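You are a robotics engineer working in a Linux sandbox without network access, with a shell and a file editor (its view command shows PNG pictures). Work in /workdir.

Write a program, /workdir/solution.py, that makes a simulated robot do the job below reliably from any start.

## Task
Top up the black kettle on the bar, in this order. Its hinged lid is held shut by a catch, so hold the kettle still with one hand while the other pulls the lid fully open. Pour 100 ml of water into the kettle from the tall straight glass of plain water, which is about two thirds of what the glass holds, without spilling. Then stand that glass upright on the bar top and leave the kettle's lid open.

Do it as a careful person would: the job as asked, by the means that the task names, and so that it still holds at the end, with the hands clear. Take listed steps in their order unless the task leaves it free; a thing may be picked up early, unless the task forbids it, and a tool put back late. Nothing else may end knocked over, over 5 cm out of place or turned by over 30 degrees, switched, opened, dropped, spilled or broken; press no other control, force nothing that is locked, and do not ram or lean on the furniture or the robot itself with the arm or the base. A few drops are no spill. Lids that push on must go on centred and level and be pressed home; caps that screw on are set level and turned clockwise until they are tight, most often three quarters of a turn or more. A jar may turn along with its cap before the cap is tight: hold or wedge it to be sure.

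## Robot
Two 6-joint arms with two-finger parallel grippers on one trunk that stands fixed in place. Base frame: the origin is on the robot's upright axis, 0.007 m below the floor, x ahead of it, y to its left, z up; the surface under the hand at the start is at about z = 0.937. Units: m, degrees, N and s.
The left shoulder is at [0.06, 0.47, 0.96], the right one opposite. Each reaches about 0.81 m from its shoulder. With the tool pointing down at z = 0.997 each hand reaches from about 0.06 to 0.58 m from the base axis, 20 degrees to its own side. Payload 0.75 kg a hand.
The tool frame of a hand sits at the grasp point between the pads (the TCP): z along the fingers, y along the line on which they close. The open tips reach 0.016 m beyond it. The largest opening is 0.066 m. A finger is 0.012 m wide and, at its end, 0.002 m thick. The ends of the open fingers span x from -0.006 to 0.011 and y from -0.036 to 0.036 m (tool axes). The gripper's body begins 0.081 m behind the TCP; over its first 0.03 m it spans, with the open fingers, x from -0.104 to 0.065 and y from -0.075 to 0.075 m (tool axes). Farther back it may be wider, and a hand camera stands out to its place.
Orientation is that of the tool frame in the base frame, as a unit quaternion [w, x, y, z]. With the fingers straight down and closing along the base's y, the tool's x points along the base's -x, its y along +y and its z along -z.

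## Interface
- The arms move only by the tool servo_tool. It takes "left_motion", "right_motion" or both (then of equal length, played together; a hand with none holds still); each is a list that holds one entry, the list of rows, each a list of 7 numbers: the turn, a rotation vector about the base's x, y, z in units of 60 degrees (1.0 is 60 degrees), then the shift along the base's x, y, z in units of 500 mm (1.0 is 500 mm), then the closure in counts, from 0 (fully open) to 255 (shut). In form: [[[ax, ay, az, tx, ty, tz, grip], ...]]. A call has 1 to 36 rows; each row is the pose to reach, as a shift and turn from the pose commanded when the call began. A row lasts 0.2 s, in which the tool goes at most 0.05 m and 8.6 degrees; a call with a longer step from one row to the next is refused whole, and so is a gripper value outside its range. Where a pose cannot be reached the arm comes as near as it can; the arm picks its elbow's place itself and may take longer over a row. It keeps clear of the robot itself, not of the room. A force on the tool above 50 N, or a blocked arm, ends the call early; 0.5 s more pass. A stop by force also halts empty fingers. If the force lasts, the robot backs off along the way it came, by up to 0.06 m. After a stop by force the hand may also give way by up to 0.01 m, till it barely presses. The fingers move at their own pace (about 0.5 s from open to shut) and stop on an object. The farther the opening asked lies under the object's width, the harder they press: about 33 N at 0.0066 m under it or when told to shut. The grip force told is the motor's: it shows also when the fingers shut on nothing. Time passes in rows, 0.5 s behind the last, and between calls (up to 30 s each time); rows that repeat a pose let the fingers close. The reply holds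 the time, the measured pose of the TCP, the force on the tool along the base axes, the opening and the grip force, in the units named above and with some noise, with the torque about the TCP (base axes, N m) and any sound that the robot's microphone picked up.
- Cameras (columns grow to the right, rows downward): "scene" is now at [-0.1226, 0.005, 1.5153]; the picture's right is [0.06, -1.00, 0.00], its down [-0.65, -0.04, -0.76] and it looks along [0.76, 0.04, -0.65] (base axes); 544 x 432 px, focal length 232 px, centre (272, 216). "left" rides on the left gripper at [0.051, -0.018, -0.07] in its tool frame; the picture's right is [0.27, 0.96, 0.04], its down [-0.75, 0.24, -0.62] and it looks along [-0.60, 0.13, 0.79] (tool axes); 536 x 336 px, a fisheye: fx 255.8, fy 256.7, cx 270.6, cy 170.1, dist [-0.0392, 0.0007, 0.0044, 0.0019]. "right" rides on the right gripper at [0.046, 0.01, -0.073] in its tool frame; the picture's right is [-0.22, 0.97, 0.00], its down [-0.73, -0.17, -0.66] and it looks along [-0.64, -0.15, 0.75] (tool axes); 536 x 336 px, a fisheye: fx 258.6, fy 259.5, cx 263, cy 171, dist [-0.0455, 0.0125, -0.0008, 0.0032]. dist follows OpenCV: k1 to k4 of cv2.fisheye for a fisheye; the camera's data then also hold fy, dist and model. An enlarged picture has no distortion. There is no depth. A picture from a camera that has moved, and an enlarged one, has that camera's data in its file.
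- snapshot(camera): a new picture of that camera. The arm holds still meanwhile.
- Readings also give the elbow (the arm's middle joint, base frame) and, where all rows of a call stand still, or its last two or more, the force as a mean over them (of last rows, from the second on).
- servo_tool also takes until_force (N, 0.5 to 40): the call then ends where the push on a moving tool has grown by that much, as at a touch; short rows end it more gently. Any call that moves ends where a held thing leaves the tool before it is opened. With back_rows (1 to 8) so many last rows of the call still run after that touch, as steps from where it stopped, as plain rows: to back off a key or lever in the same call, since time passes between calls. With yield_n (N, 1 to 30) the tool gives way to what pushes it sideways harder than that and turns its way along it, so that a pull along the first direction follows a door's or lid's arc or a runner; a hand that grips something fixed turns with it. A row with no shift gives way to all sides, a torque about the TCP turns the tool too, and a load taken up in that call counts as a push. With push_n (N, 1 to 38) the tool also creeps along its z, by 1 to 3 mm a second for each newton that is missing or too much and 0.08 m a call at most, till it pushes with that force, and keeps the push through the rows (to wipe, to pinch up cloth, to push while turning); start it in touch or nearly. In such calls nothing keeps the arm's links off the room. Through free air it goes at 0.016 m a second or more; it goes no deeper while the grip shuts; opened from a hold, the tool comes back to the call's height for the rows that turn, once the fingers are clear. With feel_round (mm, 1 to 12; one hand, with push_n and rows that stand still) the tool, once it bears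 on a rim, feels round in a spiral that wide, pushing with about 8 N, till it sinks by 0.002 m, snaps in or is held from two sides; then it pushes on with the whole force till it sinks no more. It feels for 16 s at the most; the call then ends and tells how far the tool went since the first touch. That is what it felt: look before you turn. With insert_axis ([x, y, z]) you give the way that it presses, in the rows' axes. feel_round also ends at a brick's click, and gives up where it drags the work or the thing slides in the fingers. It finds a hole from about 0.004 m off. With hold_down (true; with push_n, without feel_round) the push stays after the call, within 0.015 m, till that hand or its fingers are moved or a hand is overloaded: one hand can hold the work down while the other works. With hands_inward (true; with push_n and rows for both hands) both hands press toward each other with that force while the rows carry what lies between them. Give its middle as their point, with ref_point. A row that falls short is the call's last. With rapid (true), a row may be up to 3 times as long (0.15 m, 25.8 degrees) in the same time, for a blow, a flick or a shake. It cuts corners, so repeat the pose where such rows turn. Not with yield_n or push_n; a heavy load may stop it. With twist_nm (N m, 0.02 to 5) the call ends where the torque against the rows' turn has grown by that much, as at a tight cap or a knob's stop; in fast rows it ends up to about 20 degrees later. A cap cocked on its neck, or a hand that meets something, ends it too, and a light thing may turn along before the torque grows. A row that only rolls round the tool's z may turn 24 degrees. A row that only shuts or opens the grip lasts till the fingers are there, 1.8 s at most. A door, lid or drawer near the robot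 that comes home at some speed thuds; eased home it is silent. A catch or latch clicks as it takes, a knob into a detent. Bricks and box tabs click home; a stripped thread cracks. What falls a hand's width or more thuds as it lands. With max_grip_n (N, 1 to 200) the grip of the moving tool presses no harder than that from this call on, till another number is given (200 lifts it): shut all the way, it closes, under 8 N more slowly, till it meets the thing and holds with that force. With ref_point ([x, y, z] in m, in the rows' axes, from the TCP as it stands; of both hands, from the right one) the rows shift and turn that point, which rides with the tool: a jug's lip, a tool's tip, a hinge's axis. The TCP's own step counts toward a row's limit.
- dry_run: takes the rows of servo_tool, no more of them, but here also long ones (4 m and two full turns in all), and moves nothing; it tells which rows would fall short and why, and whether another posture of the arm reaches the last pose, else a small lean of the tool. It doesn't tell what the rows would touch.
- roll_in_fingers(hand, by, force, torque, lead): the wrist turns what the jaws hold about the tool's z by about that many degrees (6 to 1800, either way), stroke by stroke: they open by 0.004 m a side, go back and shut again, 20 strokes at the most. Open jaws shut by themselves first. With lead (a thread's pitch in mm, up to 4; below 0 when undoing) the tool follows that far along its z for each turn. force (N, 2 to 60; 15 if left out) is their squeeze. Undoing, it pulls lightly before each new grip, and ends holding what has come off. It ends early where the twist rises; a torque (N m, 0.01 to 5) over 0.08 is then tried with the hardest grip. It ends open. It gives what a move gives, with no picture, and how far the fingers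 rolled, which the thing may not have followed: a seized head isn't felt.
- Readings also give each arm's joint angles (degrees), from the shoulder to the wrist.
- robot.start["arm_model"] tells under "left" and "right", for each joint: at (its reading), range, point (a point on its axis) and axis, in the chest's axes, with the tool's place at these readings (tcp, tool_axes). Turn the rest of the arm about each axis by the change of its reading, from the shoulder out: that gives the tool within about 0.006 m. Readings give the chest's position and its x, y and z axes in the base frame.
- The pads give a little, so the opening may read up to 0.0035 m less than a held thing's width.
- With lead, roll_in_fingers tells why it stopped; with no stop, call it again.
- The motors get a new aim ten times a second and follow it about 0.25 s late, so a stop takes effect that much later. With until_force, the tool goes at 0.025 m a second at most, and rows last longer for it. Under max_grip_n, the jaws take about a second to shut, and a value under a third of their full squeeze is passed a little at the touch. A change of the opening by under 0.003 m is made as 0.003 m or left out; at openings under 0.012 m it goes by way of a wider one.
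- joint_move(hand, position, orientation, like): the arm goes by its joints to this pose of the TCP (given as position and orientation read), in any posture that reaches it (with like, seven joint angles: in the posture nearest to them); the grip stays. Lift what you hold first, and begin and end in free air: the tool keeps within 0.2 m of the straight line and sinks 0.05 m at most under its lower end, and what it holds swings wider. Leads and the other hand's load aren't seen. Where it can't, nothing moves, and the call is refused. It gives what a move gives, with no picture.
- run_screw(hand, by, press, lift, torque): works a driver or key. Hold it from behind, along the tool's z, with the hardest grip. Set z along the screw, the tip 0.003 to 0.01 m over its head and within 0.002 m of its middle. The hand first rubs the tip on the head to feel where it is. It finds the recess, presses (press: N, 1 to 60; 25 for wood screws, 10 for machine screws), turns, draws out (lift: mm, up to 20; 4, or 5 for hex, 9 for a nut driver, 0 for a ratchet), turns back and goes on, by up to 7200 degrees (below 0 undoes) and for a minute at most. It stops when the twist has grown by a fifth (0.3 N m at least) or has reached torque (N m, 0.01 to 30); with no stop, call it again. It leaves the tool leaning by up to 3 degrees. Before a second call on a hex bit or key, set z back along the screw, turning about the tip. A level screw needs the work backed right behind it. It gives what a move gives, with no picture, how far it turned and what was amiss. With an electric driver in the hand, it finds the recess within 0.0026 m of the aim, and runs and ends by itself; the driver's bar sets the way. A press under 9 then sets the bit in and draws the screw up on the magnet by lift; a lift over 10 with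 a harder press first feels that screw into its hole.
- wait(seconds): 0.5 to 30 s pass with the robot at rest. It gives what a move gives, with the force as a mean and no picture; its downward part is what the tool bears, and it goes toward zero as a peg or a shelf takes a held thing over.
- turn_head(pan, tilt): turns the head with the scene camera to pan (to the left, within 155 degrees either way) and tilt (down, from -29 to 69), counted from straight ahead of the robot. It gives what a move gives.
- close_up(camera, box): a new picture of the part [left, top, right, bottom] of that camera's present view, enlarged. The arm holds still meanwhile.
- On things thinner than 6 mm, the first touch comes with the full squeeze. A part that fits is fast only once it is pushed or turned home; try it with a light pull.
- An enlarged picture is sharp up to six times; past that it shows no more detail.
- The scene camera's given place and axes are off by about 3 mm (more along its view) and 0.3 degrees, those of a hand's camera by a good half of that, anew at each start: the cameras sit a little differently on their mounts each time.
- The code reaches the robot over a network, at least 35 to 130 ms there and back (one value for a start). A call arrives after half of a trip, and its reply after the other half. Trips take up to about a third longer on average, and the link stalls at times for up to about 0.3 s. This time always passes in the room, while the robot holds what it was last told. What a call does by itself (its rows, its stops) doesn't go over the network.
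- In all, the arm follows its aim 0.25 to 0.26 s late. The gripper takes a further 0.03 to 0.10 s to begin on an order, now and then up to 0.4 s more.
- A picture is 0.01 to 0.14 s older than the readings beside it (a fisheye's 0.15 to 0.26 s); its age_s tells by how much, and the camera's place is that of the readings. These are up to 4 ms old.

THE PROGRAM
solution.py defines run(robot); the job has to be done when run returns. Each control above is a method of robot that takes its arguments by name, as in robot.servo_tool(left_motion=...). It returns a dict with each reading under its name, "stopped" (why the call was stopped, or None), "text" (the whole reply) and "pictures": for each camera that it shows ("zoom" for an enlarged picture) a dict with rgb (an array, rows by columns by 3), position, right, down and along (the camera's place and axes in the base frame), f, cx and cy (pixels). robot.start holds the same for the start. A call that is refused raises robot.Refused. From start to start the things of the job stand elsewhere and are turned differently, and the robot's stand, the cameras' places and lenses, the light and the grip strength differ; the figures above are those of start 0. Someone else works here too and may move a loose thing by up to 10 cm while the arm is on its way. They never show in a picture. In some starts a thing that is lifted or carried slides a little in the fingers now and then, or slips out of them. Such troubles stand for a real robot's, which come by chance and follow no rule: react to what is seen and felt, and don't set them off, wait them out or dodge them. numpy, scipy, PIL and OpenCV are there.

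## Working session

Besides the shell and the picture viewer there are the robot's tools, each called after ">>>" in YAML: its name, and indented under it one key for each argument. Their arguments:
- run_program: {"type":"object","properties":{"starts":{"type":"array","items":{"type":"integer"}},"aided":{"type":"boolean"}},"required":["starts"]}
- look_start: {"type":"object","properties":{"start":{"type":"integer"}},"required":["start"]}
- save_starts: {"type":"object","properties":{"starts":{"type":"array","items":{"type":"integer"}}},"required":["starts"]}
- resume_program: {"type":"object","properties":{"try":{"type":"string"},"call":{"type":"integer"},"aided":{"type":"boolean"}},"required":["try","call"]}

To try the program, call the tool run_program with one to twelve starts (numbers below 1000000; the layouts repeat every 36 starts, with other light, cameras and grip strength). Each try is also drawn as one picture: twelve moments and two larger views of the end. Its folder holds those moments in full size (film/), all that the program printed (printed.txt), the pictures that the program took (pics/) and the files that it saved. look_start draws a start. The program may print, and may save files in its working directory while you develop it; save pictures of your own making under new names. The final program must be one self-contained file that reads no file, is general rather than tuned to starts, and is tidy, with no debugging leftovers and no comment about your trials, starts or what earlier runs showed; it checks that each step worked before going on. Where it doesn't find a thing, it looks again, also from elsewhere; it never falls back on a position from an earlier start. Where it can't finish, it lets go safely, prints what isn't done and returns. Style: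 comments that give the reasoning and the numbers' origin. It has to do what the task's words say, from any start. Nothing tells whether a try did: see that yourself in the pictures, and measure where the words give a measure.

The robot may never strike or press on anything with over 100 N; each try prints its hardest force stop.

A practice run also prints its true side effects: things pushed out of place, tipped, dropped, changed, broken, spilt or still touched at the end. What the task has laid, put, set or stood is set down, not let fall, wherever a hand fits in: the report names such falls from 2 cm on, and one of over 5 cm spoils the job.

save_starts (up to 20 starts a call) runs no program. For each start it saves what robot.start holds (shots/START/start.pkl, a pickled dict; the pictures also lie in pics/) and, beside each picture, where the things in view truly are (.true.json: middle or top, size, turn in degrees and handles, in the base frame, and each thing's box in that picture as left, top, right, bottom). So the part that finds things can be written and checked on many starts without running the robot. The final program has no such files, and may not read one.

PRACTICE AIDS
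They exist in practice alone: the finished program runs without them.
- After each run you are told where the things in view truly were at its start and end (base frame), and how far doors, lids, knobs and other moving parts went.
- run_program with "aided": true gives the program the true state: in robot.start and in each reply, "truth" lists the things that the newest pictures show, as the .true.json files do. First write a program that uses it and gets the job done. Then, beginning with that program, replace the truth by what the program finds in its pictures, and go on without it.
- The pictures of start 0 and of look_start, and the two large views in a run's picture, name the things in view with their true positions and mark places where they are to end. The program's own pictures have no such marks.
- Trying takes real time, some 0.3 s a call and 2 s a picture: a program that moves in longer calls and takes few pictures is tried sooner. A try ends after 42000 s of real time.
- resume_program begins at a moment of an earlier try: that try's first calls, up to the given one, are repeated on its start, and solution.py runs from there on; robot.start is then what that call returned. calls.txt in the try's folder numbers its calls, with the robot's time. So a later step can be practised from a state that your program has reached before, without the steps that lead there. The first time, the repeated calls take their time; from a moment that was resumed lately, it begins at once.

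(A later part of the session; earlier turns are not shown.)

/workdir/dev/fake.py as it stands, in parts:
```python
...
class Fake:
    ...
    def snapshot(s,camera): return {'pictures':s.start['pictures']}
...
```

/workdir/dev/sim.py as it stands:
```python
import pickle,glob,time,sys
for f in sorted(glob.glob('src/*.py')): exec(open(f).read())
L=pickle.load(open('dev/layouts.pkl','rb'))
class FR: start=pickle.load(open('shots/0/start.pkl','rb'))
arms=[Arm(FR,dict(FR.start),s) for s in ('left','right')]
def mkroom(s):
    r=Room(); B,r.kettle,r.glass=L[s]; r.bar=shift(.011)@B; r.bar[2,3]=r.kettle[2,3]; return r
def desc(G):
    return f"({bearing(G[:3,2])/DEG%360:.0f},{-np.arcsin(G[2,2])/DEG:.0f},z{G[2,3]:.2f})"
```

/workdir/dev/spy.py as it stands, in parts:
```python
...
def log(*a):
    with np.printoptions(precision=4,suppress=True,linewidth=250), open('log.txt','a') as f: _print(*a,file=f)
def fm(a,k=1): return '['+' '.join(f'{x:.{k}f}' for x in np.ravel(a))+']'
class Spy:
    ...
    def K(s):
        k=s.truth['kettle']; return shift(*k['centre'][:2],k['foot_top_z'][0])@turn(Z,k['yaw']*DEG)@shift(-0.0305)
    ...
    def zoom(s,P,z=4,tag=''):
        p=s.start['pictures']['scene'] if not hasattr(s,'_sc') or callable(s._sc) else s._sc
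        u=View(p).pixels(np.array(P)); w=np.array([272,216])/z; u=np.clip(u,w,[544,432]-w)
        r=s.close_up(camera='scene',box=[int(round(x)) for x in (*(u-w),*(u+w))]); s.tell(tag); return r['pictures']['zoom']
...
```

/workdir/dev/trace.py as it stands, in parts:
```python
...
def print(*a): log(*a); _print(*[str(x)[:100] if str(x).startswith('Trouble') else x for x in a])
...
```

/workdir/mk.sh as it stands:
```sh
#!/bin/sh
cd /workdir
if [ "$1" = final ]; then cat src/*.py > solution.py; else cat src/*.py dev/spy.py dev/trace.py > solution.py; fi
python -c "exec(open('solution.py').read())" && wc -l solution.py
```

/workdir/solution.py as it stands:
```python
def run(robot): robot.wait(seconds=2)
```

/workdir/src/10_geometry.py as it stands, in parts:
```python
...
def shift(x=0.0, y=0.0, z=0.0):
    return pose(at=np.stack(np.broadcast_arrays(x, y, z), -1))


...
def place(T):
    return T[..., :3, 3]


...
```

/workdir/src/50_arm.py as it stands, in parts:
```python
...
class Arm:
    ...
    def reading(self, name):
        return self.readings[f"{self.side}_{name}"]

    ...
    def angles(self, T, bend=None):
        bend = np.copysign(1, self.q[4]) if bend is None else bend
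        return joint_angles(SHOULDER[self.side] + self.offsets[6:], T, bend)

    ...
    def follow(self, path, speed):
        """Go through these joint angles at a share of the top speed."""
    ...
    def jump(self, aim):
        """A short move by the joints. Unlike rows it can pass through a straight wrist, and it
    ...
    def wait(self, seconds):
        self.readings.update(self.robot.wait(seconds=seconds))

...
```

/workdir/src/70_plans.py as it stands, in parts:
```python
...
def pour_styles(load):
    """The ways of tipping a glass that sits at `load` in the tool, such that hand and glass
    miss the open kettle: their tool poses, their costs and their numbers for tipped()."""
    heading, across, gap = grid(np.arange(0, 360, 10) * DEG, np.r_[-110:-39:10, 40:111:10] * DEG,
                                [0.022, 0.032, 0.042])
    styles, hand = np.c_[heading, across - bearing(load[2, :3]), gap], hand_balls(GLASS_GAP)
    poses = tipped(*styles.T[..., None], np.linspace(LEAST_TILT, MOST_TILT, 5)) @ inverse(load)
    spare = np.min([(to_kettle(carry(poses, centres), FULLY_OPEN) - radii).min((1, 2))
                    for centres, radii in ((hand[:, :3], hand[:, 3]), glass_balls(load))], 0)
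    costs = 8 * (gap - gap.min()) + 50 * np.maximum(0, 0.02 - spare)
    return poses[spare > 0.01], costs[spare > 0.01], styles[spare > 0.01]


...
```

```bash
cd /workdir && sed -i 's/np.r_\[-110:-39:10, 40:111:10\]/np.r_[-80:-39:10, 40:81:10]/' src/70_plans.py && ./mk.sh && OMP_NUM_THREADS=1 OPENBLAS_NUM_THREADS=1 timeout 570 python dev/p2.py '[12,15,9,35]'; cat > dev/s.sh <<'E'
#!/bin/sh
# short log of a run
grep -v '^  #' runs/$1/log.txt | grep -v 'aim kettle \[0.[6-9].*True\|check \[0.[5-9]\|rec kettle \[0.[6-9]\|guess kettle\|rec glass \[0.[7-9]' | cut -c1-${2:-110}
E
chmod +x dev/s.sh
```

```text
1770 solution.py
12 r(-2,-3,-60)1.0 O Gl(-3,12,-0)0.9 r(3,-10,74)1.0 Pl r(12,9,-15)1.0 0.1 9s
15 O l(8,-13,-90)0.9 l(-0,-2,-31)0.2 Gl(-18,8,-0)0.6 Pl l(-3,0,29)-0.3 l(-10,-2,76)0.1 l(-6,-1,15)1.0 0.1 15s
9 r(-2,-3,-60)1.0 O r(8,-23,107)0.9 Gl(-7,16,-0)0.4 Pl r(28,1,-44)1.0 0.1 16s
35 r(-0,-1,-15)1.0 O Gl(-16,7,0)0.9 Pl 0.4 3s
[0 0 0 0 1 0 2 0 1]
```

>>> run_program:
  starts: [24,5,1,9]
  aided: true

```text
start 24: the program ran to its end; ended at 433 s after 190 calls; force stops 0; side effects: none; picture: runs/026_start24/film.png
truly, at the start (base frame, m): kettle middle [0.436, -0.07, 1.033], turned 174.0 degrees; kettle lid middle [0.464, -0.073, 1.134], turned to -0.0 degrees (shut 0.0, open 82.0); tall glass middle [0.59, -0.056, 1.01], turned 146.0 degrees; right bar cupboard drawer middle [0.531, -0.4, 0.782], slid to 0.0 (shut 0.0, open 0.455)
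truly, at the end (base frame, m): kettle middle [0.432, -0.069, 1.033], turned 176.0 degrees; kettle lid middle [0.411, -0.068, 1.191], turned to 81.9 degrees (shut 0.0, open 82.0); tall glass middle [0.613, -0.226, 1.01], turned 145.0 degrees; bar top top [0.67, -0.106, 0.935], turned -92.0 degrees
truly, parts that move: kettle lid turns from 0 (shut) to 82 (open) degrees: -0 at the start, -0 to 82 on the way, 81.9 at the end; right bar cupboard drawer slides from 0 (shut) to 455 (open) mm: 0 at the start, 0 to 0 on the way, 0 at the end; kettle switch turns from 0 (shut) to 14 (open) degrees: -0 at the start, -0 to -0 on the way, 0 at the end; top left bar cupboard drawer slides from 0 (shut) to 455 (open) mm: 0 at the start, 0 to 0 on the way, 0 at the end; gift box lid turns from 0 (shut) to 170 (open) degrees: -0 at the start, -0 to -0 on the way, -0 at the end; second left bar cupboard drawer slides from 0 (shut) to 455 (open) mm: 0 at the start, 0 to 0 on the way, 0 at the end; atomiser button slides from 0 (shut) to 4 (open) mm: -0 at the start, -0 to -0 on the way, -0 at the end
Done: about 97 ml poured.
O l-61 Gr Pr l61 [69.2 48.5 33.2] scene [72.8 34.4]

start 5: the program ran to its end; ended at 812 s after 337 calls; force stops 0; side effects: none; picture: runs/026_start5/film.png
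truly, at the start (base frame, m): kettle middle [0.564, -0.18, 1.033], turned 20.0 degrees; kettle lid middle [0.538, -0.189, 1.134], turned to -0.0 degrees (shut 0.0, open 82.0); tall glass middle [0.478, 0.109, 1.01], turned -118.0 degrees; bar top top [0.702, -0.064, 0.935], turned -93.0 degrees
truly, at the end (base frame, m): kettle middle [0.533, -0.181, 1.033], turned 4.0 degrees; kettle lid middle [0.555, -0.178, 1.191], turned to 81.9 degrees (shut 0.0, open 82.0); tall glass middle [0.482, 0.108, 1.01], turned -117.0 degrees; bar top top [0.702, -0.064, 0.935], turned -93.0 degrees
truly, parts that move: kettle lid turns from 0 (shut) to 82 (open) degrees: -0 at the start, -0 to 82 on the way, 81.9 at the end; right bar cupboard drawer slides from 0 (shut) to 455 (open) mm: 0 at the start, 0 to 0 on the way, 0 at the end; kettle switch turns from 0 (shut) to 14 (open) degrees: -0 at the start, -0 to -0 on the way, 0 at the end; gift box lid turns from 0 (shut) to 170 (open) degrees: -0 at the start, -0 to -0 on the way, -0 at the end; top left bar cupboard drawer slides from 0 (shut) to 455 (open) mm: 0 at the start, 0 to 0 on the way, 0 at the end; light switch rocker turns from -7 (shut) to 7 (open) degrees: 7 at the start, 7 to 7 on the way, 7 at the end; second left bar cupboard drawer slides from 0 (shut) to 455 (open) mm: 0 at the start, 0 to 0 on the way, 0 at the end
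Done: about 103 ml poured.
r-45 r-92 r-50 r-17 O O r94 r14 Pl r15 r45 [69.5 44.3 31.4] scene [72.2 32.6]

start 1: the program ran to its end; ended at 850 s after 350 calls; force stops 0; side effects: none; picture: runs/026_start1/film.png
truly, at the start (base frame, m): kettle middle [0.549, -0.091, 1.025], turned 72.0 degrees; kettle lid middle [0.54, -0.118, 1.126], turned to -0.0 degrees (shut 0.0, open 82.0); tall glass middle [0.586, 0.099, 1.002], turned -154.0 degrees; bar top top [0.709, -0.053, 0.928], turned -94.0 degrees; light switch rocker middle [0.519, -0.801, 1.29], turned to 7.0 degrees (shut -7.0, open 7.0)
truly, at the end (base frame, m): kettle middle [0.524, -0.087, 1.025], turned 86.0 degrees; kettle lid middle [0.526, -0.065, 1.184], turned to 81.8 degrees (shut 0.0, open 82.0); tall glass middle [0.588, 0.1, 1.002], turned -155.0 degrees; bar top top [0.709, -0.053, 0.928], turned -94.0 degrees
truly, parts that move: kettle lid turns from 0 (shut) to 82 (open) degrees: -0 at the start, -0 to 82 on the way, 81.8 at the end; light switch rocker turns from -7 (shut) to 7 (open) degrees: 7 at the start, 7 to 7 on the way, 7 at the end; top left bar cupboard drawer slides from 0 (shut) to 455 (open) mm: 0 at the start, 0 to 0 on the way, 0 at the end; kettle switch turns from 0 (shut) to 14 (open) degrees: -0 at the start, -0 to -0 on the way, 0 at the end; second left bar cupboard drawer slides from 0 (shut) to 455 (open) mm: 0 at the start, 0 to 0 on the way, 0 at the end; right bar cupboard drawer slides from 0 (shut) to 455 (open) mm: 0 at the start, 0 to 0 on the way, 0 at the end; gift box lid turns from 0 (shut) to 170 (open) degrees: -0 at the start, -0 to -0 on the way, -0 at the end; atomiser button slides from 0 (shut) to 4 (open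) mm: -0 at the start, -0 to -0 on the way, -0 at the end
Trouble: stopped in row 19 (right hand): the held thing left the tool; the commanded pose is now the
Done: about 97 ml poured.
l30 O O O r95 r106 Pl r-112 r-96 l-28 [71.6 53.3 35.6] scene [72.5 35.3]

start 9: the program ran to its end; ended at 839 s after 326 calls; force stops 0; side effects: none; picture: runs/026_start9/film.png
truly, at the start (base frame, m): kettle middle [0.565, -0.237, 1.037], turned -130.0 degrees; kettle lid middle [0.583, -0.215, 1.138], turned to -0.0 degrees (shut 0.0, open 82.0); tall glass middle [0.732, 0.147, 1.014], turned -176.0 degrees; bar top top [0.722, -0.037, 0.939], turned -83.0 degrees; kettle switch middle [0.475, -0.193, 0.961], turned to -0.0 degrees (shut 0.0, open 14.0)
truly, at the end (base frame, m): kettle middle [0.551, -0.228, 1.037], turned -118.0 degrees; kettle lid middle [0.541, -0.247, 1.195], turned to 81.9 degrees (shut 0.0, open 82.0); tall glass middle [0.669, 0.284, 1.014], turned -169.0 degrees; bar top top [0.722, -0.037, 0.939], turned -83.0 degrees; kettle switch middle [0.455, -0.203, 0.961], turned to 0.0 degrees (shut 0.0, open 14.0)
truly, parts that move: kettle lid turns from 0 (shut) to 82 (open) degrees: -0 at the start, -0 to 82 on the way, 81.9 at the end; kettle switch turns from 0 (shut) to 14 (open) degrees: -0 at the start, -0 to -0 on the way, 0 at the end; right bar cupboard drawer slides from 0 (shut) to 455 (open) mm: 0 at the start, 0 to 0 on the way, 0 at the end; top left bar cupboard drawer slides from 0 (shut) to 455 (open) mm: 0 at the start, 0 to 0 on the way, 0 at the end; light switch rocker turns from -7 (shut) to 7 (open) degrees: 7 at the start, 7 to 7 on the way, 7 at the end; gift box lid turns from 0 (shut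) to 170 (open) degrees: -0 at the start, -0 to -0 on the way, -0 at the end; second left bar cupboard drawer slides from 0 (shut) to 455 (open) mm: 0 at the start, 0 to 0 on the way, 0 at the end; atomiser button slides from 0 (shut) to 4 (open) mm: -0 at the start, -0 to -0 on the way, -0 at the end
Trouble: the hands cannot bring the kettle to where it is needed
Done: about 97 ml poured.
r-60 O r105 r51 r-27 r45 r4 Gl Pl r-43 r-15 r-12 [69.8 48.5 33.8] scene [73.1 34.7]
```

```bash
cd /workdir
awk '/OPEN/{f++} f>=1&&f<=2{print} /TRUTH pulled/{if(f==2)exit}' runs/026_start5/log.txt | grep 'OPEN\|aim\|TRUTH\|rec kettle\| 3[0-9]\.[0-9]  \| 2[0-9]\.[0-9] ' | cut -c1-110; echo;  awk '/OPEN/{f++} f>=1{print} /LEAD/{if(f)exit}' runs/026_start1/log.txt | grep 'OPEN\|aim\|TRUTH\|rec kettle\| 3[0-9]\.[0-9] \| 2[0-9]\.[0-9] \|stopped' | cut -c1-110; echo; grep 'LEAD\|SLID\|Trouble\|FILL\|POUR' runs/026_start9/log.txt
```

```text
OPEN left (110,-0,z0.13) 0.76 (250,22,z0.23) 0.91
P25 aim kettle [0.83, 0.83] 94 True left [-1.3 -0.1 -0.2 5.7 -2.4 -0.8] [1.5 -6.0 1.8] 
P26 aim kettle [0.79, 0.8] 125 True left [-1.3 -0.1 -0.2 5.7 -2.6 -0.6] [1.9 -6.6 1.9] 
  #117 l t284.7 [0.359 -0.199 1.046] F [-9 22 3] gap 0.0178 32.3  
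P28 aim kettle [0.74, 0.74] 111 True right [0.1 0.1 -0.2 1.3 -0.6 -3.4] [-2.8 -4.5 -2.8] 
P29 aim kettle [0.67, 0.67] 92 True right [0.2 0.1 -0.2 1.2 -0.5 -3.4] [-2.3 -2.7 -3.1] 
  #130 r t308.9 [0.458 -0.162 1.153] F [-8 -1 -0] gap 0.0224 32.8  
  #131 r t316.7 [0.378 -0.191 1.205] F [17 7 4] gap 0.0218 31.2  
  #132 r t318.2 [0.366 -0.194 1.205] F [7 1 13] gap 0.0218 31.4  
TRUTH pulled K [0.403, -0.184, 1.036] -164.0 5 lid 68.9 G [0.478, 0.109, 1.01] 0
P30 rec kettle [0.67] 218 True [3 -1 -7 -0] lid 0/2.9 tilt 0
OPEN left (110,-0,z0.13) 0.76 (250,22,z0.23) 0.91
P33 aim kettle [0.79, 0.8] 115 True left [-1.3 -0.1 -0.2 5.9 -2.5 -0.7] [-0.1 -4.9 2.1] 
P34 aim kettle [0.8, 0.8] 125 True left [-1.3 -0.1 -0.2 5.9 -2.6 -0.7] [1.4 -6.2 1.9] 
  #159 l t384.2 [0.360 -0.206 1.046] F [-7 17 2] gap 0.0175 33.2  
P36 aim kettle [0.71, 0.71] 100 True right [0.2 0.1 -0.3 1.2 -0.1 -3.3] [0.4 -5.6 -2.4] 
P37 aim kettle [0.53, 0.59] 74 True right [0.1 0.2 -0.2 0.7 -0.2 -3.4] [2.2 -3.5 -1.4] 
  #175 r t410.9 [0.457 -0.172 1.155] F [-14 -4 0] gap 0.0221 32.4  
  #176 r t418.7 [0.377 -0.195 1.204] F [13 7 0] gap 0.0221 33.4  
  #177 r t420.2 [0.367 -0.200 1.203] F [2 1 12] gap 0.0224 32.8  
TRUTH pulled K [0.408, -0.186, 1.034] -163.0 2 lid 82.0 G [0.478, 0.109, 1.01] 0

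OPEN left (200,-0,z0.10) 0.91 (250,16,z0.23) 0.54
P10 aim kettle [0.84, 0.84] 103 True left [-0.8 0.1 0.1 1.3 -0.6 1.6] [-1.4 -1.7 1.8] 
P11 aim kettle [0.79, 0.8] 106 True left [-0.8 0.1 0.1 1.2 -0.7 1.6] [-0.4 -1.5 2.0] 
  #41 l t88.2 [0.514 -0.001 1.032] F [-14 13 2] gap 0.0171 33.4  
P13 aim kettle [0.72, 0.71] 113 True right [-1.2 0.1 0.1 0.8 1.3 -4.0] [2.7 -0.2 -0.7] 
P14 aim kettle [0.62, 0.63] 93 True right [-1.2 0.1 0.1 0.9 1.3 -4.2] [4.3 0.2 1.0] 
  #53 r t111.2 [0.503 -0.117 1.162] F [-3 -1 2] gap 0.0227 32.5  
  #54 r t115.9 [0.496 -0.084 1.198] F [1 4 2] gap 0.0 25.7 stopped in row 19 (right hand): the held thing left
Trouble: stopped in row 19 (right hand): the held thing left the tool; the commanded pose is now the measured 
P15 rec kettle [0.73] 285 True [1 -1 4 0] lid 0/-0.0 tilt 0
OPEN left (200,-0,z0.10) 0.91 (250,16,z0.23) 0.68
P18 aim kettle [0.83, 0.84] 99 True left [-0.8 0.1 0.1 1.3 -0.6 1.7] [-0.6 -2.1 2.6] 
P19 aim kettle [0.82, 0.81] 108 True left [-0.8 0.1 0.1 1.3 -0.7 1.7] [-0.3 -2.1 2.6] 
  #81 l t179.9 [0.520 -0.007 1.031] F [-11 9 4] gap 0.0165 32.8  
P21 aim kettle [0.74, 0.74] 115 True right [-1.2 0.1 0.1 0.9 1.3 -4.2] [4.1 0.2 1.2] 
P22 aim kettle [0.61, 0.6] 94 True right [-1.2 0.1 0.1 0.9 1.3 -4.3] [5.3 0.4 1.5] 
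  #96 r t205.6 [0.508 -0.121 1.160] F [-12 -16 -0] gap 0.0227 33.2  
  #97 r t213.4 [0.500 -0.047 1.207] F [3 2 5] gap 0.0218 30.4  
  #98 r t215.2 [0.497 -0.031 1.208] F [1 -3 7] gap 0.0218 29.9  
TRUTH pulled K [0.52, -0.086, 1.03] 98.0 7 lid 62.7 G [0.586, 0.099, 1.002] 0
P23 rec kettle [0.67] 251 True [1 -0 4 1] lid 0/2.9 tilt 0
OPEN left (210,-0,z0.10) 0.89 (250,16,z0.23) 0.85
P26 aim kettle [0.71, 0.71] 80 True left [-0.8 0.1 0.1 1.3 -0.7 1.7] [-0.3 -0.8 3.9] 
P27 aim kettle [0.67, 0.69] 85 True left [-0.8 0.1 0.1 1.1 -0.8 1.5] [-1.0 -1.0 4.2] 
  #127 l t283.0 [0.530 -0.008 1.022] F [-10 8 4] gap 0.0168 32.7  
P29 aim kettle [0.7, 0.73] 107 True right [-1.2 0.1 0.1 0.8 1.4 -4.3] [3.4 0.7 1.0] 
P30 aim kettle [0.57, 0.56] 81 True right [-1.2 0.2 0.1 0.8 1.3 -4.2] [5.9 1.3 1.6] 
  #142 r t308.4 [0.517 -0.125 1.161] F [8 13 1] gap 0.0221 33.0  
  #143 r t316.2 [0.504 -0.050 1.208] F [4 4 8] gap 0.0218 33.1  
  #144 r t318.0 [0.503 -0.038 1.207] F [6 4 9] gap 0.0218 32.8  
TRUTH pulled K [0.521, -0.094, 1.026] 97.0 0 lid 82.0 G [0.586, 0.099, 1.002] 0
P31 rec kettle [0.69] 265 True [1 -1 4 1] lid 82/81.9 tilt 0

LEAD kettle right (200,12,z0.09) 0.99 [-20 -35 -0 -60]
SLID err [-9 2 0 0]
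Trouble: the hands cannot bring the kettle to where it is needed
LEAD kettle right (170,12,z0.09) 1.0 [77 -240 -1 105]
SLID err [60 97 -0 -51]
LEAD kettle right (170,-0,z0.13) 0.92 [37 -108 0 51]
SLID err [14 39 0 -18]
LEAD kettle right (190,12,z0.12) 1.0 [24 -18 -0 -27]
SLID err [1 3 0 0]
LEAD kettle right (170,-0,z0.13) 0.92 [-13 -34 -0 45]
SLID err [7 10 0 -4]
LEAD kettle right (170,12,z0.12) 1.0 [-6 -11 -0 4]
SLID err [5 9 0 -2]
LEAD glass left (320,16,z0.06) 0.32 [-63 136 0 -0]
SLID err [-3 -1 1 -0]
FILL left (0,14,z0.06) 0.93
POUR [320 80] 0.042
LEAD kettle right (170,12,z0.12) 1.0 [280 15 -0 -43]
SLID err [7 -34 1 15]
LEAD kettle right (180,12,z0.12) 1.0 [3 34 -1 -15]
SLID err [5 -30 0 12]
LEAD kettle right (180,12,z0.12) 1.0 [2 30 -0 -12]
SLID err [3 -23 0 11]
```

```bash
cd /workdir
cat > dev/t12.py <<'E'
def run(robot):
    S=Spy(robot); rd=dict(robot.start); rd.update(robot.wait(seconds=.5))
    robot.start['pictures']={c:robot.snapshot(camera=c)['pictures'][c] for c in('left','right','scene')}
    h=Arm(S,rd,'left'); a=Arm(S,rd,'right'); a.closure=h.closure=255
    S.zoom(place(a.tool),5); K=S.K(); T0=a.tool; H0=h.tool; a.jump(a.aim); R=K[:3,:3]
    def look(t):
        tx=rd['text']; S.zoom(place(a.tool),4); k=S.truth['kettle']
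        print(t,'tilt',k['tilt'],'lid',S.truth['kettle lid']['now'],'z',k['foot_top_z'][0],'knob',fm((place(a.tool)-place(T0))@R*1e3,0),fm(a.reading('contact_force')@R,0),a.gap,'hold',fm((place(h.tool)-place(H0))@R*1e3,0),[l for l in tx.splitlines() if 'sound' in l or 'click' in l])
    look('0')
    for d in np.arange(1,9)*.006:
        a.follow(a.angles(shift(*(R@[FWD*d,0,d]))@T0),.15); look(f'{d*1e3:.0f}')
        if S.truth['kettle lid']['now']>5: break
FWD=-.15
E
cat src/*.py dev/spy.py dev/t12.py > solution.py
```

```text
(no output)
```

>>> resume_program:
  try: "026_start1"
  call: 53
  aided: true

```text
start 1: the program ran to its end; ended at 120 s after 17 calls; force stops 0; side effects: kettle lid is still touched; kettle is still touched; picture: runs/027_start1/film.png
truly, at the start (base frame, m): kettle middle [0.549, -0.091, 1.025], turned 72.0 degrees; kettle lid middle [0.54, -0.118, 1.126], turned to -0.0 degrees (shut 0.0, open 82.0); tall glass middle [0.586, 0.099, 1.002], turned -154.0 degrees; bar top top [0.709, -0.053, 0.928], turned -94.0 degrees; light switch rocker middle [0.519, -0.801, 1.29], turned to 7.0 degrees (shut -7.0, open 7.0)
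truly, at the end (base frame, m): kettle middle [0.509, -0.089, 1.026], turned 97.0 degrees; kettle lid middle [0.511, -0.115, 1.142], turned to 15.7 degrees (shut 0.0, open 82.0); tall glass middle [0.586, 0.099, 1.002], turned -154.0 degrees; bar top top [0.709, -0.053, 0.928], turned -94.0 degrees; kettle switch middle [0.602, -0.054, 0.95], turned to 0.0 degrees (shut 0.0, open 14.0); mixing glass middle [0.834, -0.034, 1.002], turned -73.0 degrees; top left bar cupboard drawer middle [0.605, 0.255, 0.775], slid to 0.0 (shut 0.0, open 0.455); right bar cupboard drawer middle [0.56, -0.343, 0.775], slid to 0.0 (shut 0.0, open 0.455)
truly, parts that move: kettle lid turns from 0 (shut) to 82 (open) degrees: -0 at the start, -0 to 15.7 on the way, 15.7 at the end; light switch rocker turns from -7 (shut) to 7 (open) degrees: 7 at the start, 7 to 7 on the way, 7 at the end; top left bar cupboard drawer slides from 0 (shut) to 455 (open) mm: 0 at the start, 0 to 0 on the way, 0 at the end; second left bar cupboard drawer slides from 0 (shut) to 455 (open) mm: 0 at the start, 0 to 0 on the way, 0 at the end; right bar cupboard drawer slides from 0 (shut) to 455 (open) mm: 0 at the start, 0 to 0 on the way, 0 at the end; kettle switch turns from 0 (shut) to 14 (open) degrees: 0 at the start, 0 to 0 on the way, 0 at the end
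0 tilt 0 lid -0.0 z 0.927 knob [-0 -0 1] [-13 11 -0] 0.0227 hold [0 -0 0] []
6 tilt 0 lid 0.0 z 0.927 knob [-1 0 1] [-1 1 -11] 0.0227 hold [-0 0 0] []
12 tilt 0 lid 0.1 z 0.927 knob [-1 1 1] [-4 3 -15] 0.0227 hold [-1 0 0] []
18 tilt 1 lid 0.1 z 0.926 knob [-1 1 2] [-9 8 -21] 0.0227 hold [-2 2 1] []
24 tilt 2 lid 0.2 z 0.928 knob [-0 1 8] [-14 13 -26] 0.0227 hold [-3 3 2] []
30 tilt 0 lid 15.7 z 0.927 knob [3 2 23] [1 4 -15] 0.0218 hold [-4 3 0] []
```

```bash
cd /workdir && ls && cat mk.sh && wc -l src/*
```

```text
dev
mk.sh
mont.py
pics
runs
shots
solution.py
src
src_v1
start0
tab.py
tab2.py
#!/bin/sh
cd /workdir
if [ "$1" = final ]; then cat src/*.py > solution.py; else cat src/*.py dev/spy.py dev/trace.py > solution.py; fi
python -c "exec(open('solution.py').read())" && wc -l solution.py
  197 src/10_geometry.py
  217 src/20_vision.py
  100 src/30_kettle.py
   64 src/40_glass.py
  191 src/50_arm.py
  115 src/60_room.py
   78 src/65_find.py
  269 src/70_plans.py
  153 src/80_eyes.py
  279 src/90_job.py
 1663 total
```

```bash
cd /workdir && cat src/90_job*
```

```text
# ---------------------------------------------------------------- the job
WANTED, NEAR_ENOUGH = 100, 6  # ml
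ML_PER_M = 2700  # the glass's inner section, of radius 29.3 mm
DRY_TILT = 55 * DEG  # nothing runs out yet
BACK = (shift(z=-0.1),)


def tilt_for(level):
    """The tilt that leaves this level in the glass: 76 degrees for 50 mm, and 3.4 mm a degree."""
    return (76 + (0.0504 - level) / 0.0034) * DEG


class Job:
    """Looks at the bar, does the next step that is due, clears the hands, and looks again. So
    each step is checked by the next look, and what went wrong is due once more."""

    def __init__(self, robot):
        self.robot, self.room, readings = robot, Room(), dict(robot.start)
        self.arms = [Arm(robot, readings, side) for side in SHOULDER]
        self.eyes = Eyes(robot, self.room, self.arms)
        self.engaged = []  # for each hand at a thing: its arm, its opening and its steps back
        self.levels = []  # of the water, as read in the hand
        self.kettle_handled = False  # since it was last surveyed

    @property
    def poured(self):
        return ML_PER_M * (self.levels[0] - self.levels[-1]) if self.levels else 0.0

    def work(self):
        troubles = 0
        for _ in range(30):
            try:
                if self.room.bar is None:
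                    self.eyes.find_bar()
                self.clear_hands()
                self.survey()
                if troubles >= 8 or not self.advance():
                    break
            except (Trouble, self.robot.Refused) as trouble:
                print(f"Trouble: {trouble}")
                troubles += 1
                if troubles > 10:
                    break
        self.report()

    def advance(self):
        """Do the next step; returns False where none is left."""
        room, arms = self.room, self.arms
        if room.lid < FULLY_OPEN:
            plan = plan_opening(room, arms, 0.45)
            if plan:
                self.open_lid(*plan)
            elif ways(room, "kettle", arms, *HANDLE_GRASPS):
                self.move_kettle(plan_move(room, arms, lambda there: plan_opening(there, arms, 0.7)))
            else:
                self.move_kettle(plan_spin(room, arms), OFF_KNOB)
        elif self.poured < WANTED - NEAR_ENOUGH:
            way, liftable = plan_filling(room, arms, 0.35) or (None, False)
            if liftable:
                self.fill(way)
            elif way:
                self.lead(way, "glass", BACK)
            else:
                self.move_kettle(plan_move(room, arms, lambda there: plan_filling(there, arms, 0.65)))
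        else:
            astray = room.astray(room.kettle)
            way = astray > 0.55 and plan_move(
                room, arms, lambda there: room.astray(there.kettle) < min(0.85, astray - 0.15))
            if not way and astray < 0.9:
                return False
            self.move_kettle(way)
        return True

    def report(self):
        room = self.room
        undone = [text for text, done in (
            ("the lid is not open", room.lid == FULLY_OPEN),
            (f"{self.poured:.0f} ml are poured, not {WANTED}", abs(self.poured - WANTED) < 15),
            ("the glass is not seen to stand on the bar", room.glass is not None and not room.carried),
            ("the kettle is not in its place", room.kettle is not None and room.astray(room.kettle) < 1),
        ) if not done]
        print(f"Not done: {'; '.join(undone)}." if undone else f"Done: about {self.poured:.0f} ml poured.")

    def survey(self):
        room, before = self.room, self.room.kettle
        self.locate("kettle")
        if before is None:
            room.kettle_home = room.kettle
        elif not self.kettle_handled and norm(place(room.kettle) - place(before)) > 0.015:
            room.kettle_home = room.kettle @ inverse(before) @ room.kettle_home  # someone moved it
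        self.kettle_handled = False
        self.locate("glass")

    def locate(self, thing):
        """Look where the thing was, then all over the bar, then from either side with the hands."""
        room, eyes, last = self.room, self.eyes, getattr(self.room, thing)
        if last is not None and (eyes.share_shown(eyes.scene, thing, last) <= IN_VIEW and thing == "glass"
                                 or eyes.shows_at(thing, last)):
            return
        if thing == "glass":
            room.glass = None
        if eyes.search(thing):
            return
        for arm in self.arms:
            self.travel(arm, arm.angles(lookout(room, arm)))
            found = eyes.search_from(arm, thing)
            self.travel(arm, arm.rest)
            if found:
                return
        raise Trouble(f"the {thing} is not to be seen")

    def travel(self, arm, goal):
        """Go to these joint angles past all things, with a held glass no more than 42 degrees over."""
        other, = (other for other in self.arms if other is not arm)
        still = other.balls(other.q)

        def clearance(q):
            balls = arm.balls(q)
            spare = np.minimum(self.room.clearance(balls), apart(balls, still))
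            if arm.load is None:
                return spare
            upright = (tool_pose(arm.side, q) @ arm.load)[:, 2, 2] > np.cos(42 * DEG)
            borne = burden(q) < max(arm.strength, burden(arm.q), burden(goal)) + 0.03
            return np.where(upright & borne, spare, -1)

        if not arm.aim_known:
            arm.jump(arm.aim)
        arm.follow(route(arm, goal, clearance), 1.0 if arm.load is None else 0.5)

    def take(self, way, thing, steps_back):
        """Come in with two looks on the way, and shut the fingers on the thing."""
        arm, (opening, width) = way.arm, (WIDE, GLASS_GAP) if thing == "glass" else (AJAR, 0.019)

        def aimed_poses():
            if not self.eyes.aim_at(arm, thing):
                if thing == "glass":
                    self.room.glass = None
                raise Trouble(f"the {arm.side} hand does not see the {thing} where it was")
            return getattr(self.room, thing) @ way.poses

        self.travel(arm, way.q[0])
        self.eyes.check_kettle()
        arm.glide_to(aimed_poses()[1])
        self.engaged.append((arm, opening, steps_back))
        _, near, _, grasp = aimed_poses()[:4]
        self.kettle_handled |= thing == "kettle"
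        arm.grip(opening)
        within = np.array([0.002, 0.002, 0.002] if steps_back is OFF_KNOB else [0.004, 0.001, 0.004])
        arm.settle(near @ shift(z=0.01), within * [1, 1, 2])
        arm.glide_to(grasp, 0.3)
        arm.settle(grasp, within)
        arm.grip(0)
        if abs(arm.gap - width) > 0.008:
            raise Trouble(f"the {arm.side} fingers shut to {1000 * arm.gap:.0f} mm at the {thing}")

    def clear_hands(self):
        """Set down what is carried, let go, the hand that came last first, and draw back."""
        while self.engaged:
            arm, opening, steps_back = self.engaged[-1]
            if arm.load is not None and arm.gap > GLASS_GAP / 2:
                try:
                    self.set_down(arm, place(self.room.glass))
                except Trouble:  # even a stalled arm can still go down
                    self.set_down(arm, place(arm.tool @ arm.load))
            arm.load, self.room.carried = None, False
            self.engaged.pop()
            arm.grip(opening)
            for T in arm.tool @ steps_back:
                arm.glide_to(T, 0.3)
        for arm in self.arms:
            if arm.closure:
                arm.grip(WIDE)
            if sweep(arm.q - arm.rest) > 0.04:
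                self.travel(arm, arm.rest)

    def move_kettle(self, way, steps_back=BACK):
        """Slide the kettle along a way. Where there is none, more room may give one."""
        if way:
            return self.lead(way, "kettle", steps_back)
        between = norm(place(self.room.glass) - place(self.room.kettle))
        way = between < 0.4 and plan_draw(self.room, self.arms, between + 0.12)
        if not way:
            raise Trouble("the hands cannot bring the kettle to where it is needed")
        return self.lead(way, "glass", BACK)

    def lead(self, way, thing, steps_back):
        """Slide a thing over the bar along a way."""
        self.take(way, thing, steps_back)
        tools = getattr(self.room, thing) @ way.poses[3:-2]
        way.arm.glide_through(tools, 0.15 if thing == "glass" else 0.3)
        way.arm.settle(tools[-1])
        if thing == "glass":
            self.room.glass = tools[-1] @ inverse(way.poses[3])

    def open_lid(self, hold, pull):
        self.take(hold, "kettle", BACK)
        self.take(pull, "kettle", OFF_KNOB)
        tools = self.room.kettle @ lid_pose(np.linspace(0, OVERPULL, 40)) @ pull.poses[3]
        self.room.lid = FULLY_OPEN  # so the hands go round it, till the next look tells
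        pull.arm.glide_through(tools, 0.3)

    def fill(self, way):
        room, arm = self.room, way.arm
        self.take(way, "glass", BACK)
        heading, grasp = turn(Z, bearing(way.poses[3][:3, 2])), arm.tool
        arm.load, room.glass, room.carried = inverse(way.poses[3]) @ heading, room.glass @ heading, True
        arm.glide_to(shift(z=0.025) @ grasp, 0.2)
        if arm.stalled:
            arm.strength = 0.95 * burden(arm.q)
            arm.glide_to(shift(z=-0.003) @ grasp, 0.1)
            arm.load = None
            raise Trouble(f"the {arm.side} arm cannot lift the glass this far out")
        arm.glide_to(LIFT @ grasp, 0.2)
        self.eyes.check_load(arm)
        poses, costs, styles = pour_styles(arm.load)
        for pour in ways(room, "kettle", [arm], poses, costs, laden=5):
            self.travel(arm, pour.q[0])
            return self.pour(arm, styles[pour.index])
        raise Trouble("the glass cannot be tipped over the kettle as it sits in the hand")

    def pour(self, arm, style):
        """Pour about half, read the level, and pour the rest at the tilt that this has taught."""
        def tip(end, step):
            start = np.arccos((arm.tool @ arm.load)[2, 2])
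            tilts = np.linspace(start, end, 2 + int(abs(end - start) / step))[1:]
            tools = self.room.kettle @ tipped(*style, tilts) @ inverse(arm.load)
            arm.follow(arm.angles(tools), 0.5)
            arm.settle(tools[-1], 0.006)

        def gauge(expected):
            arm.wait(1.5)  # till the water is still
            self.room.level = read_level(*self.eyes.check_load(arm), expected)
            self.levels.append(self.room.level)

        gauge(self.room.level)
        extra = 0.0
        for aim in (55, WANTED, WANTED, WANTED):
            if self.poured < aim - NEAR_ENOUGH:
                self.eyes.check_kettle()
                level = self.levels[0] - aim / ML_PER_M
                tilt = min(tilt_for(level) + extra, MOST_TILT)
                try:
                    tip(DRY_TILT, 3 * DEG)
                    self.eyes.check_load(arm)
                    tip(tilt, 1 * DEG)
                    arm.wait(4)  # till the stream has dried up
                finally:
                    tip(LEAST_TILT, 3 * DEG)
                gauge(level)
                extra = tilt - tilt_for(self.room.level)

    def set_down(self, arm, around):
        """Stand the glass at this place of the bar, or else as near to it as there is room."""
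        room, (x, y) = self.room, grid(*[np.arange(-5, 6) * 0.03] * 2)
        for spot in shift(around[0] + x, around[1] + y, room.glass[2, 3])[np.argsort(np.hypot(x, y))]:
            there = room.but(glass=spot @ pose(room.glass[:3, :3]))
            clear = room.clearance(glass_balls(LIFT @ spot)) > 0.012 and from_edge(room, spot).min() > 0.05
            found = clear and glass_ways(there, arm, arm.load)
            if found:
                break
        else:
            raise Trouble("there is no room to stand the glass")
        self.travel(arm, found[0].q[-1])
        with suppress(Trouble):
            self.eyes.check_load(arm)
        room.glass = there.glass @ turn(Z, bearing(found[0].poses[3][:3, 2]))
        tool = room.glass @ inverse(arm.load)
        arm.glide_to(shift(z=0.012) @ tool, 0.2)
        # The arm is soft, a third of a newton a millimetre, so it may aim under the bar top.
        for depth in np.arange(0.004, 0.05, 0.007):
            height = arm.tool[2, 3]
            arm.follow(arm.angles(glide(shift(z=0.007 - depth) @ tool, shift(z=-depth) @ tool, 2)), 0.08)
            if height < tool[2, 3] + 0.008 and arm.tool[2, 3] > height - 0.002:
                return
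        raise Trouble("the glass does not come to stand")


def run(robot):
    Job(robot).work()
```

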